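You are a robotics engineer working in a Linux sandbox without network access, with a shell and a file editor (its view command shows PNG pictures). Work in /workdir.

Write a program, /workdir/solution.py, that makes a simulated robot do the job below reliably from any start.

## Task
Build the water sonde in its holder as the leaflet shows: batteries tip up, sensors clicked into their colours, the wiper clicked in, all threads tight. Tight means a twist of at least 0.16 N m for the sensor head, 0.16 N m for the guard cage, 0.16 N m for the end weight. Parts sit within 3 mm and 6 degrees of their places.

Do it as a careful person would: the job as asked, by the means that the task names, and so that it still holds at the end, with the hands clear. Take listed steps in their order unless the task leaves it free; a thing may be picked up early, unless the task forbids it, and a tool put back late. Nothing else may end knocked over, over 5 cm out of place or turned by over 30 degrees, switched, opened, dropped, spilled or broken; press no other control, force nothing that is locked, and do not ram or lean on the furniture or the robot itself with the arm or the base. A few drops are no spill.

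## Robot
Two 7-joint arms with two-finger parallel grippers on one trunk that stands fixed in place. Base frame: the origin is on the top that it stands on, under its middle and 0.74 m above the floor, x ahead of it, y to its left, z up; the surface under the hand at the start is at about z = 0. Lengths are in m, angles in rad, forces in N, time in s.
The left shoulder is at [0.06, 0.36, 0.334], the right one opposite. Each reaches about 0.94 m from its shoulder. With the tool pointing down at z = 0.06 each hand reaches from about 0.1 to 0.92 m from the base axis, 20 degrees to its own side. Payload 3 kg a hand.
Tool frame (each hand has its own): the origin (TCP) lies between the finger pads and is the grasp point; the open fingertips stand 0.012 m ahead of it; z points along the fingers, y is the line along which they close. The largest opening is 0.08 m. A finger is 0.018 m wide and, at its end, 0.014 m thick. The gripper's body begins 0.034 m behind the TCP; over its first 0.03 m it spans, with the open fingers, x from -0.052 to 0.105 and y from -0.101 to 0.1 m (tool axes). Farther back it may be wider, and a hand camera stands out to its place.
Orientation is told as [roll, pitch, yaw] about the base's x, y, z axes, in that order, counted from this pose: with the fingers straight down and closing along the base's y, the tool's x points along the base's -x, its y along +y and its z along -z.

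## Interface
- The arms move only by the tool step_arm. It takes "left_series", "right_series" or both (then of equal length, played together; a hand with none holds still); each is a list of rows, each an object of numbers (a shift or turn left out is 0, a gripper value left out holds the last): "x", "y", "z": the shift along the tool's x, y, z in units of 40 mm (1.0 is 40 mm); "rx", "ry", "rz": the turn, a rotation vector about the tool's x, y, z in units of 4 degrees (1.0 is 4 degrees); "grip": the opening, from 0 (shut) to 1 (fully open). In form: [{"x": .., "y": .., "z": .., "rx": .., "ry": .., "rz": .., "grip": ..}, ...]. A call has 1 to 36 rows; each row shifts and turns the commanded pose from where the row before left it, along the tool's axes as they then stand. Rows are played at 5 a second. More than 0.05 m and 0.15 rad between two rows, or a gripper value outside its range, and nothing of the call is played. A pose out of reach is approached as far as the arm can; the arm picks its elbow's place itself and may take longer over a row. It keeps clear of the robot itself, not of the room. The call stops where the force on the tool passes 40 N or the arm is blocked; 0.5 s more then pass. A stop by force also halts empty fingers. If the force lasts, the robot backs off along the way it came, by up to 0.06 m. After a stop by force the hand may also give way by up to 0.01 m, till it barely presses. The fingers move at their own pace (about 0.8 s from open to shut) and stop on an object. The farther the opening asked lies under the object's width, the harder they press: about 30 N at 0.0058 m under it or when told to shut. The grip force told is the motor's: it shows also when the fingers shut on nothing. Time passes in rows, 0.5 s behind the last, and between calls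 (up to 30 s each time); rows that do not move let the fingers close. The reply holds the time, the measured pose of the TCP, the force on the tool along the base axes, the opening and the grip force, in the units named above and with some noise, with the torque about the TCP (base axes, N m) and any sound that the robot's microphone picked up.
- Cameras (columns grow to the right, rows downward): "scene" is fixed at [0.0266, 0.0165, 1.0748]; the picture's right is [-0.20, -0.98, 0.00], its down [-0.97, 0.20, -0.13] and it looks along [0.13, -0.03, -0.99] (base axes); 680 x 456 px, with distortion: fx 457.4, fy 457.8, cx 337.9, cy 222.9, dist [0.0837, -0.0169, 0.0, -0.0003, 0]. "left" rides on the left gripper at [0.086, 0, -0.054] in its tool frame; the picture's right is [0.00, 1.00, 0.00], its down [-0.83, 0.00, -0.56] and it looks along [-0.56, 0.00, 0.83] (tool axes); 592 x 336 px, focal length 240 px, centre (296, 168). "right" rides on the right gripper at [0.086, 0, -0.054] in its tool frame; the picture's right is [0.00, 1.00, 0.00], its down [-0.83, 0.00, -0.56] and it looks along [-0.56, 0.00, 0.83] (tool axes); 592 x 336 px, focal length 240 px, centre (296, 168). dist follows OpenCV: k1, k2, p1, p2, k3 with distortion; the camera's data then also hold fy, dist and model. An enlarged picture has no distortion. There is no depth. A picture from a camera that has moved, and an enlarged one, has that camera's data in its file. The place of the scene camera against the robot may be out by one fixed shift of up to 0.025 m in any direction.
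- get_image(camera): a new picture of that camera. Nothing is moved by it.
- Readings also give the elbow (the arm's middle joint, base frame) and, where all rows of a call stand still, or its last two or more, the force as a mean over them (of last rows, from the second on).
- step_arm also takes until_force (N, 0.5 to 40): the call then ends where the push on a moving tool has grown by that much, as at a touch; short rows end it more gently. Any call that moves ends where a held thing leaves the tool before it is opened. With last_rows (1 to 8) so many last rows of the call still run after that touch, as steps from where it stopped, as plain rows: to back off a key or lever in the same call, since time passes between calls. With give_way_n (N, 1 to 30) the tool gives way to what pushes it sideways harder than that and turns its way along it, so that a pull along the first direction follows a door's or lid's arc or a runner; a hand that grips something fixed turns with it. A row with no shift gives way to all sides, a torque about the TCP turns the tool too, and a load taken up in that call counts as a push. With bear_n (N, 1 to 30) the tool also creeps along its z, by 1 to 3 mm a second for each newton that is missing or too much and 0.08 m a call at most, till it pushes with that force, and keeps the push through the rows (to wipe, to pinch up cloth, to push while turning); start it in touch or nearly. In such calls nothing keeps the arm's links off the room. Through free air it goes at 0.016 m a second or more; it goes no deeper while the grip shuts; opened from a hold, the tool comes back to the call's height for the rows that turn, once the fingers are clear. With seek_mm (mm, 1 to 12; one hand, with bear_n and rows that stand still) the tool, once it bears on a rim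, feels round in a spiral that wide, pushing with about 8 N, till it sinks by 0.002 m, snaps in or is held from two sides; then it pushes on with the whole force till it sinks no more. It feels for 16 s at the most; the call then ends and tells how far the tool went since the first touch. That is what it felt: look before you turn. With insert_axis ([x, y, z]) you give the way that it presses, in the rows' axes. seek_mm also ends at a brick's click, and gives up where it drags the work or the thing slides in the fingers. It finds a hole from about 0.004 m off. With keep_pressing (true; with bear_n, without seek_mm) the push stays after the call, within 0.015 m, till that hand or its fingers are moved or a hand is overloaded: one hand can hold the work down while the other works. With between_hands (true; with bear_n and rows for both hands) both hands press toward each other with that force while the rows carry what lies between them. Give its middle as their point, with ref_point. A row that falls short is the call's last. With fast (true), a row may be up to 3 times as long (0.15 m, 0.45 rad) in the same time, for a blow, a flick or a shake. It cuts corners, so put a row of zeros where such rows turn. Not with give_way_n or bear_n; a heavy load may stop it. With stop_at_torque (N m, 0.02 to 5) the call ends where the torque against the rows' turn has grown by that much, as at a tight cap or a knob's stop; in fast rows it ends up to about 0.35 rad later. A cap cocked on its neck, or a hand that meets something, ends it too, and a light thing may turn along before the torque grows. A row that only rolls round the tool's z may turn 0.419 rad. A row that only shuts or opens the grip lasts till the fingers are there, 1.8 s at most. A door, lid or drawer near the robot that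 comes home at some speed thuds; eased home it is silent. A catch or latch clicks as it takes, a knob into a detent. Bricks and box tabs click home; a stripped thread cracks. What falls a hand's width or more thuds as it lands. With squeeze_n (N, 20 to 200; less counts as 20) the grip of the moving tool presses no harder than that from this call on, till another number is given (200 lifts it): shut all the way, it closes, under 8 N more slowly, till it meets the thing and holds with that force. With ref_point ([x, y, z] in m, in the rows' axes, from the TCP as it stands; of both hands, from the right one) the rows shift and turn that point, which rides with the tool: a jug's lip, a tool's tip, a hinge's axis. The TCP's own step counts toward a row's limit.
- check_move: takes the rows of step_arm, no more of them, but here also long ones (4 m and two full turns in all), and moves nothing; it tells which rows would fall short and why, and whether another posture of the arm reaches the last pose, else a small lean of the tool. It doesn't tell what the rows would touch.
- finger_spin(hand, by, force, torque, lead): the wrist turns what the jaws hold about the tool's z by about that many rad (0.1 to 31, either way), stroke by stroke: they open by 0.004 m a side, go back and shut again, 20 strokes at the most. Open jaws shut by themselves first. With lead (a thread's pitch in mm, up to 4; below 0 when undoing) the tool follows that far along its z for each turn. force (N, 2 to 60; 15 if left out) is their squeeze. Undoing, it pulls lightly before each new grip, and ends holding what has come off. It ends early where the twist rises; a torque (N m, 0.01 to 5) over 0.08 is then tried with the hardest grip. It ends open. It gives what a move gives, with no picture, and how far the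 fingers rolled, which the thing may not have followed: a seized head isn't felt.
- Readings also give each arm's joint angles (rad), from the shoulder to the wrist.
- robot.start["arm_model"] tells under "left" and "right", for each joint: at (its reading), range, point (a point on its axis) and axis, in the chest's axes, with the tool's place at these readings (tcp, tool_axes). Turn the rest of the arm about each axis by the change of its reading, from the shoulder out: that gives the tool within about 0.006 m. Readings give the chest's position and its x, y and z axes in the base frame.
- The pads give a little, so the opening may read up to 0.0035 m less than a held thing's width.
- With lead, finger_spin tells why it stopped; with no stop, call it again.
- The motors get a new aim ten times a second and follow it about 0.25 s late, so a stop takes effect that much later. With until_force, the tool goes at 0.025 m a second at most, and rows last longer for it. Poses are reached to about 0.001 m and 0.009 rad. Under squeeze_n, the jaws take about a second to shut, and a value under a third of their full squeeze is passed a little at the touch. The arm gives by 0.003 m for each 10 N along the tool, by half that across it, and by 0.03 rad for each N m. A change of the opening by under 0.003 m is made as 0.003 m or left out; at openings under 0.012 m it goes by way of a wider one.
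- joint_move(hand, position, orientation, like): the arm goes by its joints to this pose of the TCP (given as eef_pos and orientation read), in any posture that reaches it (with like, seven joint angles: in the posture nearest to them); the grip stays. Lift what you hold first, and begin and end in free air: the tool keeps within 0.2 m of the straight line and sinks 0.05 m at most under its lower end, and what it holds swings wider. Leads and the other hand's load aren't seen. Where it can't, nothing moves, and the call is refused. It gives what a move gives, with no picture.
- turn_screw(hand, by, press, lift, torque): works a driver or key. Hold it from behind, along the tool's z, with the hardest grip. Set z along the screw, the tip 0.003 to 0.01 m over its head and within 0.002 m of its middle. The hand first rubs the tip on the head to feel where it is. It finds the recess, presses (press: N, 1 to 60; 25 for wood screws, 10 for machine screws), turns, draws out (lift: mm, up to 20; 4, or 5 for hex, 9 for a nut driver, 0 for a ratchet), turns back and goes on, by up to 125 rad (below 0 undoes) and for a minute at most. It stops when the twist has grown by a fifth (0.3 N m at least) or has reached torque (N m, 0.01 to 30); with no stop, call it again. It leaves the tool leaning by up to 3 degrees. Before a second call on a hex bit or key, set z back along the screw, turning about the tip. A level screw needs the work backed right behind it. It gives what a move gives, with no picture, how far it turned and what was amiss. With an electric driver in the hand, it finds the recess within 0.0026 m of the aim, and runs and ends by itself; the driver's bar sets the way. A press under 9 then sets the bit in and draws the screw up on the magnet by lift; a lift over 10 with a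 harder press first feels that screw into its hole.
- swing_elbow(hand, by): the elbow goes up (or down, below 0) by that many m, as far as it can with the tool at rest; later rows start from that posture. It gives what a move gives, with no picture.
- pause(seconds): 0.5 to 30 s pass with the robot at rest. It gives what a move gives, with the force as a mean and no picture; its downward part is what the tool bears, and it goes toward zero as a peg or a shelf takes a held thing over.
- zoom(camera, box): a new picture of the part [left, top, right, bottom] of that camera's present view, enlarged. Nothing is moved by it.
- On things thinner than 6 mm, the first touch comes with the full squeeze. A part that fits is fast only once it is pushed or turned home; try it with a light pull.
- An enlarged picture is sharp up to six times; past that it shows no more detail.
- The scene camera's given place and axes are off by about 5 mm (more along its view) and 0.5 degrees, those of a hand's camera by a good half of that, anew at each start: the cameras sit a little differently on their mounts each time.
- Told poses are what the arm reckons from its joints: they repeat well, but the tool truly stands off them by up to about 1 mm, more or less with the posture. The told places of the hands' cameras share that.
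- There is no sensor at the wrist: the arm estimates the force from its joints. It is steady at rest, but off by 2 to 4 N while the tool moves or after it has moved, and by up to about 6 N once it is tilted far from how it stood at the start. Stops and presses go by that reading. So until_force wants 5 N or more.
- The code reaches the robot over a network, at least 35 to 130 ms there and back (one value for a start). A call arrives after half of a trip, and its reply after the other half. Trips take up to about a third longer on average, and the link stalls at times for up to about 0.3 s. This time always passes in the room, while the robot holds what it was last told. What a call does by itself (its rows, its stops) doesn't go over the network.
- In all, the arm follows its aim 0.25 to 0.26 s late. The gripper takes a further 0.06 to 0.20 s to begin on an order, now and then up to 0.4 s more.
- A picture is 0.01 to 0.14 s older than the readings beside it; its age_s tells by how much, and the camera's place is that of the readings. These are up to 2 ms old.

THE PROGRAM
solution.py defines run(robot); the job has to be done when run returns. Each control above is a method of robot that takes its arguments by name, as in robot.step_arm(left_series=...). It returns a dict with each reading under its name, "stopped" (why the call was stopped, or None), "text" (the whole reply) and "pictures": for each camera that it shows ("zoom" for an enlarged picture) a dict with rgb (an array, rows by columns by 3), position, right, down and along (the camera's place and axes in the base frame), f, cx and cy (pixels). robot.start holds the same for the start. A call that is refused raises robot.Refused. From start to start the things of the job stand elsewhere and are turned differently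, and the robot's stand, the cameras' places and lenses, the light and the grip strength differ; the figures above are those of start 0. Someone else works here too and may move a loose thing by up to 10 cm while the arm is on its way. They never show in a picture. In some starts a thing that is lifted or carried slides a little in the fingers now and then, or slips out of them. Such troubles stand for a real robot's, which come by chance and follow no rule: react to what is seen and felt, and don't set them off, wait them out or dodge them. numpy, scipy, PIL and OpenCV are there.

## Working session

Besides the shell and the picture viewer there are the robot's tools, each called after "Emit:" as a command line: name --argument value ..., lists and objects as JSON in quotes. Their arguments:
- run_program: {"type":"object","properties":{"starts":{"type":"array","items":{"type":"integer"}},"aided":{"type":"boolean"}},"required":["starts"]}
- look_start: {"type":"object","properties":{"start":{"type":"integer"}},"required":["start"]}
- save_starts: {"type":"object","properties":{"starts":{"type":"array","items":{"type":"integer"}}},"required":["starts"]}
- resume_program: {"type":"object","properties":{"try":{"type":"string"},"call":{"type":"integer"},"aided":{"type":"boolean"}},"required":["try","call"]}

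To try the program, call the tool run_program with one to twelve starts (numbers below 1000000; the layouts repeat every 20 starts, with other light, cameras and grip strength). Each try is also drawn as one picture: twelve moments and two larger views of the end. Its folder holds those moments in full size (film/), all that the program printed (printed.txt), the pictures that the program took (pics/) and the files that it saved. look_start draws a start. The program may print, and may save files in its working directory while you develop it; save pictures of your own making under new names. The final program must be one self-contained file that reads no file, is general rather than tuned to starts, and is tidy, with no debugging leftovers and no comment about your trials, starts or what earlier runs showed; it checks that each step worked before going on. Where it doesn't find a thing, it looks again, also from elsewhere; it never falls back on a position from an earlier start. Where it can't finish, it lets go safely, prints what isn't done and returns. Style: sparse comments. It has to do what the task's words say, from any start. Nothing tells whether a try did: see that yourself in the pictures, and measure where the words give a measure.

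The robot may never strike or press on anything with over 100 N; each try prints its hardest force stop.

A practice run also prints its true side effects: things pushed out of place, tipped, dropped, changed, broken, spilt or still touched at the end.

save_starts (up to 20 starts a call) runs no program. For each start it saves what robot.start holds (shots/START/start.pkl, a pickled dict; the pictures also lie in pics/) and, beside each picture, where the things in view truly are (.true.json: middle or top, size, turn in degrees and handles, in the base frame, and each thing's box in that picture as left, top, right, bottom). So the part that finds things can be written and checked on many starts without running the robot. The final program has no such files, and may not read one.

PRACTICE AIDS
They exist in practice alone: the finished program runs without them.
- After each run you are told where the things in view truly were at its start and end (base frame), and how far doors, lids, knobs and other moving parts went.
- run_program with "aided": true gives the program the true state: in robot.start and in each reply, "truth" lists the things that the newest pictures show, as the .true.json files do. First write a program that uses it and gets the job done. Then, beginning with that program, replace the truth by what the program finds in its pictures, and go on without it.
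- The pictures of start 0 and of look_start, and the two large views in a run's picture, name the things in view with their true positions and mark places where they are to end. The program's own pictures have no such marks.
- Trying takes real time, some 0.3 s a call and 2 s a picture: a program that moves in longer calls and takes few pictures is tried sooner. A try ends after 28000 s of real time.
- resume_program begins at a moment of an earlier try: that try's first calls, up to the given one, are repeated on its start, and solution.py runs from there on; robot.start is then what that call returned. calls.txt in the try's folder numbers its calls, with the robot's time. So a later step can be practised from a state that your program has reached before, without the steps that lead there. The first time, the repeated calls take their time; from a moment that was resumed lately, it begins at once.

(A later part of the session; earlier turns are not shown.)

```bash
cd /workdir && ls && wc -l src/*.py dev/*.py && ls runs | tail -5 && cat src/a_base.py src/b_shapes.py
```

```text
data
dev
pics
runs
shots
solution.py
src
start0
v
worlds
    96 src/a_base.py
   151 src/b_shapes.py
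   287 src/c_vision.py
   418 src/d_arm.py
   228 src/e_world.py
   135 src/f_bench.py
   271 src/g_plan.py
   382 src/h_job.py
     7 dev/build.py
    12 dev/c1.py
     2 dev/ed.py
     9 dev/f1.py
    26 dev/f10.py
    12 dev/f11.py
    31 dev/f12.py
    24 dev/f13.py
     7 dev/f14.py
    26 dev/f2.py
    31 dev/f3.py
    13 dev/f4.py
    29 dev/f5.py
    32 dev/f6.py
    24 dev/f7.py
    17 dev/f8.py
     8 dev/f9.py
    26 dev/fake.py
    20 dev/fits.py
    32 dev/geo.py
   106 dev/hooks.py
    42 dev/k1.py
    23 dev/kin0.py
    12 dev/lay.py
    54 dev/lib0.py
    46 dev/lib1.py
    14 dev/load.py
    11 dev/m.py
    25 dev/m1.py
    19 dev/m2.py
    92 dev/measure.py
    14 dev/mos.py
    12 dev/p1.py
    51 dev/p2.py
     9 dev/p3.py
    21 dev/p4.py
    26 dev/p5.py
    29 dev/p6.py
    15 dev/rect.py
     8 dev/resume.py
     8 dev/t1.py
    37 dev/t2.py
    24 dev/t3.py
    30 dev/t4.py
    15 dev/t5.py
    37 dev/t6.py
    18 dev/t7.py
    17 dev/t8.py
    11 dev/t9.py
     4 dev/w1.py
    29 dev/x_check.py
    30 dev/x_check2.py
     2 dev/x_survey.py
  3247 total
033_start106
033_start107
033_start108
033_start110
033_start111
"""Builds the water sonde in its holder. Lengths are in m unless a table says mm."""
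import copy
import itertools
from contextlib import contextmanager, suppress
from dataclasses import dataclass, replace
from functools import cached_property

import cv2
import numpy as np
from scipy.sparse.csgraph import dijkstra
from scipy.spatial import cKDTree
from scipy.spatial.transform import Rotation

MM = 0.001
X, Y, Z = np.eye(3)
DOWN = np.diag([-1.0, 1.0, -1.0])
HANDS = ("left", "right")


class Trouble(Exception):
    """A step did not work; it may be tried again."""


def unit(v):
    return v / np.maximum(np.linalg.norm(v, axis=-1, keepdims=True), 1e-12)


def norm(v):
    return float(np.linalg.norm(v))


def turn(vector):
    return Rotation.from_rotvec(vector).as_matrix()


def rotvec(matrix):
    return Rotation.from_matrix(matrix).as_rotvec()


def angle(a, b):
    return float(np.arccos(np.clip(unit(a) @ unit(b), -1, 1)))


def swing(a, b):
    """The shortest turn that takes direction a to direction b."""
    axis = np.cross(a, b)
    if norm(axis) < 1e-9:
        axis = np.cross(a, X if abs(a[0]) < 0.9 else Y)
    return turn(unit(axis) * angle(a, b))


def circle(count, start=0.0):
    t = start + np.arange(count) * 2 * np.pi / count
    return np.stack([np.cos(t), np.sin(t), 0 * t], 1)


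class Pose:
    """A place p and axes r (columns)."""

    def __init__(self, p, r=None):
        self.p = np.array(p, float)
        self.r = np.eye(3) if r is None else np.array(r, float)

    def __matmul__(self, other):
        return Pose(self.p + self.r @ other.p, self.r @ other.r)

    def __call__(self, points):
        return np.asarray(points) @ self.r.T + self.p

    def inverse(self):
        return Pose(-self.p @ self.r, self.r.T)

    def local(self, points):
        return (np.asarray(points) - self.p) @ self.r

    def moved(self, shift):
        return Pose(self.p + shift, self.r)

    def turned(self, rotation, about):
        return Pose(about + rotation @ (self.p - about), rotation @ self.r)

    @property
    def axis(self):
        return self.r[:, 2]

    @property
    def yaw(self):
        return float(np.arctan2(self.r[1, 0], self.r[0, 0]))


def upright(p, yaw=0.0):
    return Pose(p, turn(Z * yaw))


def from_above(p, yaw):
    return Pose(p, turn(Z * yaw) @ DOWN)


# ---------------------------------------------------------------- shapes

class Drum:
    """A cylinder along z, in mm. With no height it is a mark on a face."""

    def __init__(self, low, high, radius, colour, at=(0, 0, 0), sharp=True):
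        self.mark, self.colour, self.sharp = high == low, colour, sharp
        self.centre = np.array([at[0], at[1], (low + high) / 2]) * MM
        self.half = np.array([radius, radius, (high - low) / 2 + (0.1 / radius if self.mark else 0)]) * MM

    def span(self, eye, rays, shrink):
        """Where each ray enters and leaves."""
        eye, (radius, _, half) = eye - self.centre, self.half - shrink
        a = rays[:, 0] ** 2 + rays[:, 1] ** 2
        b = rays[:, :2] @ eye[:2]
        square = b * b - a * (eye[:2] @ eye[:2] - radius ** 2)
        root = np.sqrt(np.maximum(square, 0))
        middle, spread = -eye[2] / rays[:, 2], half / abs(rays[:, 2])
        return np.maximum((-b - root) / a, middle - spread), np.minimum((-b + root) / a, middle + spread)

    def edges(self, eye):
        """Points on the rims and flanks as seen from the eye, and the edges' directions."""
        eye, (radius, _, half) = eye - self.centre, self.half
        bearing = np.arctan2(eye[1], eye[0])
        ring = circle(int(np.clip(radius / MM * 3, 16, 48)), bearing)
        points = [ring * radius + Z * z for z in ([half] if self.mark else [-half, half])]
        along = [np.cross(Z, ring)] * len(points)
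        if not self.mark:
            heights = np.linspace(-half, half, int(np.clip(half / MM, 6, 16)))[1:-1, None] * Z
            for side in (-1, 1):
                flank = circle(1, bearing + side * np.arccos(min(1, radius / max(norm(eye[:2]), 1e-9))))
                points.append(flank * radius + heights)
                along.append(np.tile(Z, (len(heights), 1)))
        return np.vstack(points) + self.centre, np.vstack(along)

    def skin(self, step):
        radius, _, half = self.half
        points = [circle(int(max(8, 6.3 * radius / step))) * radius + Z * z for z in spaced(-half, half, step)]
        for r in spaced(0, radius, step)[:-1]:
            points += [circle(1 + int(6.3 * r / step)) * r + Z * z for z in (-half, half)]
        return np.vstack(points) + self.centre


class Box:
    """A box between two corners, in mm."""
    mark = False

    def __init__(self, low, high, colour, sharp=True):
        self.centre = (np.array(low) + high) / 2 * MM
        self.half = abs(np.array(high) - low) / 2 * MM
        self.colour, self.sharp = colour, sharp

    def span(self, eye, rays, shrink):
        middle, spread = (self.centre - eye) / rays, (self.half - shrink) / abs(rays)
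        return (middle - spread).max(1), (middle + spread).min(1)

    def edges(self, eye):
        points, along = [], []
        for k, direction in enumerate(np.eye(3)):
            run = np.linspace(-0.75, 0.75, int(np.clip(self.half[k] / MM / 2, 2, 14)))[:, None] * direction
            for corner in itertools.product((-1.0, 1.0), repeat=2):
                points.append(self.centre + self.half * (np.insert(corner, k, 0) + run))
                along.append(np.tile(direction, (len(run), 1)))
        return np.vstack(points), np.vstack(along)

    def skin(self, step):
        points = np.stack(np.meshgrid(*[spaced(-h, h, step) for h in self.half]), -1).reshape(-1, 3)
        return points[(abs(points) > self.half - 1e-9).any(1)] + self.centre


def spaced(low, high, step):
    return np.linspace(low, high, 1 + int(np.ceil(abs(high - low) / step)))


def cast(solids, eye, rays, shrink=0.0):
    """How far each ray gets, and the index of the solid that it meets (-1 for none)."""
    rays = np.where(abs(rays) < 1e-9, 1e-9, rays)
    depth, index = np.full(len(rays), np.inf), np.full(len(rays), -1)
    for k, solid in enumerate(solids):
        near, far = solid.span(eye, rays, shrink)
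        hit = (near < far) & (near > 0) & (near < depth)
        depth[hit], index[hit] = near[hit], k
    return depth, index


@dataclass(eq=False)
class Kind:
    """A sort of thing. Its frame stands in its foot, with z along it. Figures in mm."""
    solids: list
    length: float
    cue: str                 # the colour that a search starts from
    period: float = 0.0      # turn about z after which it looks the same; 0: round
    grip: float = 0.0        # where the TCP is when it is held from its top
    sides: tuple = ()        # where it can be held when it lies
    lying: tuple = ()        # heights of its axis at foot and top when it lies
    stands: tuple = (1,)     # 1: it can stand on its foot, -1: on its top

    def __post_init__(self):
        self.length, self.grip = self.length * MM, self.grip * MM
        self.bodies = [s for s in self.solids if not s.mark]
        self.skin = np.vstack([s.skin(0.006 if s.half.max() < 0.045 else 0.01) for s in self.bodies])
        self.middle = Z * self.length / 2
        self.size = float(np.linalg.norm(self.skin - self.middle, axis=1).max())
        self.step = float(np.clip(max(min(s.half[:2].max() for s in self.bodies[:2]) / 4.5, self.size / 18), 0.003, 0.009))

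    def width(self, low, high):
        """The largest diameter between two heights."""
        drums = [s for s in self.bodies if isinstance(s, Drum)]
        return 2 * max([s.half[0] for s in drums if abs(s.centre[2] - (low + high) / 2) < s.half[2] + abs(high - low) / 2],
                       default=0.0)


def sensor(colour, length):
    solids = [Drum(1, 12, 3.7, "any"), Drum(12, 28, 6.05, "plain"), Drum(28, length, 6.05, colour),
              Drum(length, length, 3.3, "any", sharp=False)]
    return Kind(solids, length, colour, grip=length - 4, sides=(20,), lying=(6, 6), stands=())


SENSOR_COLOURS = ("red", "yellow", "green", "white")
CELL_HOLES, SENSOR_HOLES, RINGS = circle(4) * 15.4, circle(4) * 16.6, 59.3

HOLDER = Kind([Box((-49.1, -59.8, 0), (49.1, 59.8, 9.5), "grey")]
              + [Box((s * 26, -33.15, 9.5), (s * 33.15, 33.15, 20.85), "black") for s in (-1, 1)]
              + [Box((-33.15, s * 26, 9.5), (33.15, s * 33.15, 20.85), "black") for s in (-1, 1)], 21, "grey", np.pi)
HOUSING = Kind([Box((-24.15, -24.15, 0), (24.15, 24.15, 14.4), "black"), Drum(14.4, 62.7, 29, "blue"),
                Drum(62.7, 74, 25.75, "black"), Drum(74, 74, 4.55, "black")]
               + [Drum(74, 74, 7.3, "black", at) for at in CELL_HOLES],
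               74, "blue", np.pi / 2, grip=54, sides=(28,), lying=(29, 29), stands=(1, -1))
CAPSULE = Kind([Drum(0, 52, 4.2, "orange"), Drum(52, 61.2, 7.2, "orange")],
               61, "orange", grip=61, sides=(16,), lying=(4, 7.3), stands=(-1,))
BATTERY = Kind([Drum(0, 36.5, 7, "green"), Drum(36.5, 49.5, 7, "white")],
               50, "green", grip=48, sides=(11,), lying=(7, 7), stands=(1, -1))
HEAD = Kind([Drum(0, 46.6, 29, "blue"), Drum(46.6, 58, 25.6, "black")]
            + [Drum(RINGS, RINGS, 8, colour, at) for at, colour in zip(SENSOR_HOLES, SENSOR_COLOURS)]
            + [Drum(RINGS, RINGS, 5, "black", at) for at in SENSOR_HOLES],
            58, "blue", 2 * np.pi, grip=40, sides=(12,), lying=(29, 29), stands=(1, -1))
SENSORS = [sensor(colour, length) for colour, length in zip(SENSOR_COLOURS, (53, 61, 69, 77))]
WIPER = Kind([Drum(0, 11, 3.76, "white"), Drum(11, 82, 5.08, "white"), Drum(82, 94, 6.7, "black"),
              Box((-22, -2.5, 82), (22, 2.5, 86), "black")] + [Box((s * 10, -2, 78), (s * 21, 2, 82), "yellow") for s in (-1, 1)],
             94, "black", np.pi, grip=95, sides=(40, 25, 55, 70, 12), lying=(4.8, 7), stands=(-1,))
CAGE = Kind([Drum(0, 18, 29, "black"), Drum(18, 80.5, 29, "any", sharp=False), Drum(80.5, 98.5, 29, "black")],
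            98.5, "black", grip=94, sides=(10,), lying=(29, 29))
WEIGHT = Kind([Drum(0, 7.7, 25.5, "any"), Drum(7.7, 17.7, 29.2, "any"), Drum(17.7, 17.7, 27, "white", sharp=False)],
              20, "white", grip=21.5, sides=(-5,), stands=(1, -1))
BLOCKS = [Kind([Box((-68, -48, 0), (68, 48, top), "any"), Box((-68, -48, top), (68, 48, top + 0.1), "plain", sharp=False)],
               top, "plain", np.pi) for top in (23, 29)]
HOLE_FLOOR = 5 * MM
LEAFLET = Kind([Box((0, -220, 0), (1, 220, 282), "white")], 282, "white")
LEAFLET_LEAN = turn(Y * np.radians(20))
```

```bash
cd /workdir && cat src/h_job.py
```

```text
# ---------------------------------------------------------------- the job

TOUCH, PRESS = 8, 28         # N
TWIST = 0.4                  # N m, with room for the error of its reading
PITCH, TURNS = 0.002, 3      # of all three threads
PLAY = 0.0018                # how far from its seat's height a part may be felt
# Where a part's foot tries for its hole, in mm along the tool's x and y.
PROBES = np.array([(0, 0), (0, 0), (2, 0), (-2, 0), (0, 1.5), (0, -1.5), (4, 0), (-4, 0), (6, 0), (-6, 0)]) * MM


def fit_held(views, arm, part):
    """Measures how a part sits between the fingers, where it may have slid."""
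    kind, tool, before, fits = part.kind, arm.pose, arm.pose @ part.hold, []
    slack = [0.8, 0.3, 2.5, 0.4, 2, 3 * (kind.period > 0)] if by_top(part.hold) else [2.5, 1, 2, 3 * (kind.period > 0), 3, 1]
    rolls = (0, 0.19, -0.19) if kind is WIPER and not by_top(part.hold) else (0,)
    for roll, slide, tilt in itertools.product(rolls, (0, 0.004, 0.008), (0, 0.08, -0.08, 0.16, -0.16)):
        guess = (before @ upright(0 * Z, roll)).moved(-slide * Z).turned(turn(tool.r[:, 1] * tilt), tool.p)
        pose, share, _ = fit_edges(views, kind, guess, slack, frame=tool)
        doubt = 6 * abs(pose.p[2] - before.p[2]) + 0.35 * angle(pose.axis, before.axis) + 0.08 * bool(slide or tilt)
        fits.append((share - doubt, pose))
    part.hold = tool.inverse() @ max(fits, key=lambda fit: fit[0])[1]


def read_rings(view, pose):
    """The sensor head's pose with the turn that its coloured rings show."""
    rings = [(hole + circle(16) * 6.5 + Z * RINGS) * MM for hole in SENSOR_HOLES]
    fits = []
    for turned in (pose @ upright(0 * Z, yaw) for yaw in np.arange(90) * np.pi / 45):
        fits.append((np.mean([view.odds[LOOKS[colour]][view.cells(turned(ring))] for colour, ring in zip(SENSOR_COLOURS, rings)]), turned))
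    score, pose = max(fits, key=lambda fit: fit[0])
    if score < 0.3 * 255:
        raise Trouble("the colours of the sensor head are not clear")
    return pose


class Job(Planner):
    def prepare(self):
        world = self.world
        for arm in self.arms:
            arm.go(arm.pose.moved(Z * max(0.42 - arm.pose.p[2], 0.01)), 0.04)
        self.survey([world.leaflet, world.holder])
        if world.leaflet.pose is None or world.holder.pose is None:
            raise Trouble("the holder and the leaflet were not both found")
        for arm in self.arms:
            self.park(self.other(arm))
            self.calibrate(arm)
        self.survey([thing for thing in world.things if thing is not world.holder])

    def approach(self, way):
        """Brings an arm to the start of a way."""
        arm = way.arm
        if self.other(arm).part is None:
            self.park(self.other(arm))
        self.travel(arm, way.q)
        arm.way = way
        if arm.part is None:
            arm.open(way.opening)
        return arm

    @staticmethod
    def leave(arm):
        """Takes the hand back out the way it came in."""
        out = unit(arm.way.start.p - arm.way.end.p)
        if (left := (arm.way.start.p - arm.pose.p) @ out) > 0.002:
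            arm.move(arm.aim.moved(out * left), 0.012)
        arm.way = None

    def look(self, arm, points, but=()):
        view = arm.look(points)
        view.screens += [(t.kind.bodies, t.pose) for t in self.world.placed(but) if norm(t.middle - points.mean(0)) < 0.2]
        return view

    # ---- picking up

    def locate(self, arm, part):
        """Measures a loose part under the hand."""
        view = self.look(arm, np.vstack([part.skin[::9] + 0.025 * side for side in circle(4)]), [part])
        score, pose = self.world.best([view], part, part.middle, 0.025)
        if score < FOUND:
            part.lose()
            raise Trouble(f"the {part.name} is not where it was")
        turns = part.kind.period > 0 or abs(pose.axis[2]) < 0.7
        yaws = YAWS[:6] if part.kind is HOUSING and abs(pose.axis[2]) > 0.7 else [0.0]
        fits = [fit_edges([view], part.kind, pose @ upright(0 * Z, yaw), [2, 2, 0, 0, 0, 5 * turns]) for yaw in yaws]
        part.pose = max(fits, key=lambda fit: fit[1])[0]

    def seize(self, arm, part, way):
        """Goes in to a grasp and shuts the fingers on the part."""
        arm.go(way.end.moved(unit(way.start.p - way.end.p) * norm(arm.way.start.p - arm.way.end.p)))
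        arm.way, start = way, arm.q
        arm.move(way.end, 0.005, until_force=TOUCH)
        if norm(arm.pose.p - way.end.p) > 0.003:
            arm.dead_ends.append((start, 0.12))
            raise Trouble(f"something is in the way to the {part.name}")
        arm.close()
        if not -0.004 < arm.width - held_width(part.kind, way.hold) < 0.002:
            if part.hold is None:
                part.lose(upset=True)
            raise Trouble(f"the fingers missed the {part.name}")

    def fetch(self, part, any_hold=False):
        """Picks the part up. Returns the arm."""
        for _ in range(3):
            way, style = self.plan_pick(part, any_hold)
            arm = self.approach(way)
            if part.seat is None:
                self.locate(arm, part)
            near = [new for new in grasps(part.kind, part.pose, *style) if norm(new.end.p - way.end.p) < 0.012
                    and norm(rotvec(new.end.r.T @ way.end.r)) < 0.14 and new.hold.axis @ way.hold.axis > 0.9]
            near.sort(key=lambda new: norm(new.hold.p - way.hold.p) + norm(new.start.p - new.end.p - way.start.p + way.end.p))
            if near and self.obstacles(arm, but=[part]).follow(arm.q[None], [near[0].poses], near[0].opening)[1][0] > 0:
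                self.seize(arm, part, near[0])
                arm.part, part.hold, part.seat, part.misfit = part, near[0].hold, None, False
                part.pose = arm.pose @ part.hold
                self.leave(arm)
                return arm
        raise Trouble(f"the {part.name} keeps moving")

    def put_down(self, way):
        arm = self.approach(way)
        arm.move(way.end.moved(-0.004 * Z), 0.003, until_force=TOUCH - 2)
        part = arm.disown()
        part.upset |= part.pose.axis[2] > 0.7 and 1 not in part.kind.stands
        arm.open(way.opening)
        self.leave(arm)

    def set_aside(self, part):
        try:
            self.put_down(self.plan_detour(self.fetch(part, True), part))
        except Trouble:
            self.withdraw()
            self.empty_hands()

    def make_room(self, crowded):
        """Moves parts away from the holder while that is still easier than it will be."""
        for part, later in list(crowded.items()):
            if part in self.world.loose() and self.pick_cost(part, True) + 1 < later:
                del crowded[part]
                self.set_aside(part)

    def clear_round(self, part):
        """Moves the part's nearest neighbour away. With none to move, the part is to be looked for anew."""
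        for other in sorted(self.world.loose(), key=lambda other: norm(other.middle - part.middle)):
            if other is not part and norm(other.middle - part.middle) < 0.14 and self.pick_cost(other, True) < np.inf:
                return self.set_aside(other)
        if part.seat is None:
            part.lose()

    def ready(self, part):
        """Gets the part into a hand in such a way that it can go in. Returns the way in."""
        for _ in range(4):
            if part.hold is None:
                self.fetch(part)
            arm = next(arm for arm in self.arms if arm.part is part)
            if way := self.plan_entry(arm, part, part.hold):
                return way
            if takings(part.kind, part.hold):
                self.hand_over(arm, part)
            else:
                self.put_down(self.plan_detour(arm, part))
        raise Trouble(f"the {part.name} cannot be brought to its place")

    def hand_over(self, giver, part):
        q, way = self.plan_handover(giver, part)
        self.park(way.arm)
        self.travel(giver, q)
        taker = self.approach(way)
        skin = giver.pose(giver.load)
        views = [taker.look(skin), giver.look(skin)]
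        for view, arm in zip(views, (giver, taker)):
            view.screens.append((hand_solids(arm.width), arm.pose))
        before = giver.pose @ part.hold
        fit_held(views, giver, part)
        change = giver.pose @ part.hold @ before.inverse()
        self.seize(taker, part, replace(way, start=change @ way.start, end=change @ way.end))
        giver.disown()
        taker.part, part.hold = part, way.hold
        giver.way = Way(giver.aim.moved(-0.06 * giver.aim.axis), giver.aim, giver.width + 0.014)
        giver.open(giver.way.opening)
        self.leave(giver)
        taker.way = None
        self.park(giver)

    # ---- putting in

    def gauge(self, arm, part):
        """Measures the held part and what it goes onto in one picture."""
        carrier = part.carrier
        view = self.look(arm, np.vstack([arm.pose(arm.load), carrier.skin[::3]]), [carrier])
        view.screens.append((carrier.kind.bodies, carrier.pose))
        fit_held([view], arm, part)
        view.screens[-1] = (part.kind.bodies, arm.pose @ part.hold)
        pose, share, _ = fit_edges([view], carrier.kind, carrier.pose, [1.5, 1.5, 0, 0, 0, 2 * (carrier.kind.period > 0)])
        if share > 0.3:
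            self.world.shift(carrier, pose)

    def insert(self, part, way):
        """Lowers the held part into its seat and lets go of it."""
        arm, carrier = self.approach(way), part.carrier
        mouth = carrier.kind.length - way.seat.p[2]
        early = (way.end @ way.hold).p[2] - (carrier.pose @ way.seat).p[2]
        entered = max(mouth - 0.003, 0.0075)

        def tool(height, aside=0.0):
            return carrier.pose @ way.seat.moved(Z * height + aside * unit(way.seat.p * [1, 1, 0])) @ part.hold.inverse()

        def height(hold=None):
            return carrier.pose.local((arm.pose @ (hold or part.hold)).p)[2] - way.seat.p[2]

        self.gauge(arm, part)
        arm.go(tool(height(), 0.003))
        if arm.move(tool(mouth + 0.005, 0.003), 0.005, until_force=TOUCH)["stopped"] and height() > mouth + 0.012:
            raise Trouble(f"something is in the way of the {part.name}")
        for probe in PROBES:
            if not probe.any():
                self.gauge(arm, part)
            aside = arm.pose.r[:, :2] @ probe
            over = tool(max(height(), mouth + 0.004)).moved(aside)
            arm.move(over)
            arm.settle(over)
            arm.move(tool(early - 0.002).moved(aside), 0.0025, until_force=TOUCH)
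            # A slim part falls if it is let go on the rim, so it has to be in whether it has slid or not.
            if height() < entered and (part.joint == "thread" or height(way.hold) < entered):
                arm.disown().seat, part.turned = way.seat, False
                arm.open(way.opening)
                self.leave(arm)
                return
            arm.move(arm.aim.moved(Z * 0.005))
        part.hold = way.hold
        raise Trouble(f"the {part.name} does not go in")

    def touch_top(self, part):
        """Feels for a seated part's top with the fingertips and presses it home. Returns how much too high it stays."""
        way = self.plan_touch(part)
        arm = self.approach(way)
        felt = arm.move(way.end.moved(-0.007 * Z), 0.0015, until_force=TOUCH)["stopped"]
        high = arm.pose.p[2] - way.end.p[2]
        if felt and (part.joint == "click" and high < 0.007 or part.joint == "push" and high > PLAY):
            arm.move(Pose(np.append(arm.aim.p[:2], way.end.p[2] - 0.012), arm.aim.r), 0.0012, until_force=PRESS)
            high = arm.pose.p[2] - way.end.p[2]
        self.leave(arm)
        if not felt:
            part.lose(upset=True)
            raise Trouble(f"the {part.name} is not in its seat")
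        part.pose = (part.carrier.pose @ part.seat).moved(Z * high * (high > PLAY))
        return high

    def strokes(self, part, total, squeeze, **options):
        """Turns a part on its thread in long strokes. Returns the arm, open round it, and its room to roll either way."""
        sense, left, stops = np.sign(total), abs(total), 0
        way, sweep = self.plan_strokes(part, sense)
        arm = self.approach(way)
        arm.move(way.end, 0.005, until_force=TOUCH)
        if norm(arm.pose.p - way.end.p) > 0.003:
            raise Trouble(f"something is in the way to the {part.name}")
        first, part.turned = arm.q[6], True
        while left > 0.1 and stops < 3:
            arm.roll(-sense * abs(arm.q[6] - first))
            arm.settle(Pose(way.end.p, arm.aim.r))
            arm.close(squeeze)
            if arm.width < part.kind.width(0, part.kind.length) - 0.01:
                part.lose(upset=True)
                raise Trouble(f"the {part.name} is not on its thread")
            arm.move(arm.aim.moved(-0.0015 * sense * Z))
            stops += bool(arm.roll(sense * min(left, sweep), **options)["stopped"])
            left -= max(abs(arm.q[6] - first), 0.1)
            arm.open(way.opening)
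        arm.roll(sense * (sweep / 2 - abs(arm.q[6] - first)))
        arm.settle(Pose(way.end.p, arm.aim.r))
        return arm, sweep / 2

    def screw(self, part):
        """Runs a part down its thread, then tightens it till a further try no longer turns it."""
        if part.kind is CAGE and not part.turned and self.touch_top(part) < PITCH * TURNS / 2:
            part.pose, part.misfit = part.pose @ Pose(Z * CAGE.length, DOWN), True
            raise Trouble("the guard cage has its plain end down")
        arm, room = self.strokes(part, 2 * np.pi * TURNS - 1.2, 20, stop_at_torque=TWIST)
        middle = arm.aim
        for _ in range(int(12 / min(room, 1.0))):
            reply = arm.spin(min(room, 1.0), force=30, torque=TWIST, lead=PITCH / MM)
            if "torque asked" in (reply["stopped"] or "") and reply["fingers rolled"] < 0.15:
                self.leave(arm)
                return
            arm.move(middle)
        part.misfit = True
        raise Trouble(f"the {part.name} does not get tight")

    def unscrew(self, part):
        self.leave(self.strokes(part, -2 * np.pi * TURNS - 1.5, 40)[0])
        part.turned = False
        self.touch_top(part)

    def inspect_head(self):
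        head, arm = self.world.head, min(self.arms, key=self.parked)
        if not self.visit(arm, [viewpoint(head.middle + 0.03 * Z, yaw, 0.22) for yaw in YAWS[::3]]):
            raise Trouble("the sensor head cannot be looked at")
        view = self.look(arm, head.skin, [head])
        head.pose = fit_edges([view], HEAD, read_rings(view, head.pose), [1.5, 1.5, 0, 0, 0, 4])[0]
        head.seat = head.carrier.pose.inverse() @ head.pose

    def fit(self, part):
        """Takes a part from where it is to its place, and checks it there."""
        if part.misfit and part.turned:
            self.unscrew(part)
        if part.seat is None or part.misfit:
            self.insert(part, self.ready(part))
        if part.joint == "thread":
            self.screw(part)
        if (high := self.touch_top(part)) > PLAY:
            part.misfit = True
            raise Trouble(f"the {part.name} stands {high / MM:.0f} mm too high")
        if part.kind is HEAD:
            self.inspect_head()
        part.built = True

    def build(self, part):
        """Fits one part, starting again from wherever a mishap leaves it."""
        searches = tries_in_hand = 0
        for _ in range(10):
            try:
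                if part.pose is None:
                    searches += 1
                    self.search(part, searches)
                return self.fit(part)
            except Trouble as trouble:
                print(f"Trying again: {trouble}.")
                self.withdraw()
                if isinstance(trouble, Slipped):
                    self.world.expect_in_seat(part)
                if isinstance(trouble, HemmedIn):
                    self.clear_round(part)
                tries_in_hand = (tries_in_hand + 1) * (part.hold is not None)
                if tries_in_hand > (0 if 1 in part.kind.stands else 1):
                    self.empty_hands()
        raise Trouble(f"the {part.name} could not be fitted")

    def assemble(self):
        crowded = self.crowded()
        for step in self.world.steps:
            while left := [part for part in step if not part.built]:
                handy = (part for part in left if len(left) == 1 or part.pose is None or self.pick_cost(part) < DETOUR)
                part = next(handy, left[0])
                crowded.pop(part, None)
                self.make_room(crowded)
                self.build(part)

    def withdraw(self):
        for arm in sorted(self.arms, key=lambda arm: arm.part is not None):
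            for _ in range(2):
                with suppress(Trouble):
                    if arm.way is not None and arm.part is None:
                        arm.open(max(arm.way.opening, arm.width))
                    if arm.way is not None:
                        self.leave(arm)

    def empty_hands(self):
        for arm in self.arms:
            if arm.part is not None:
                with suppress(Trouble):
                    for way in self.rests(arm, arm.part)[:1]:
                        self.put_down(way)
        self.withdraw()

    def finish(self):
        self.empty_hands()
        for arm in self.arms:
            with suppress(Trouble):
                self.park(arm)


def run(robot):
    job = Job(robot)
    try:
        job.prepare()
        job.assemble()
    except Trouble as trouble:
        print(f"Stopped: {trouble}.")
    job.finish()
    missing = [part.name for part in job.world.parts if not part.built]
    print("Not done: " + ", ".join(missing) + "." if missing else "The sonde is built.")
```

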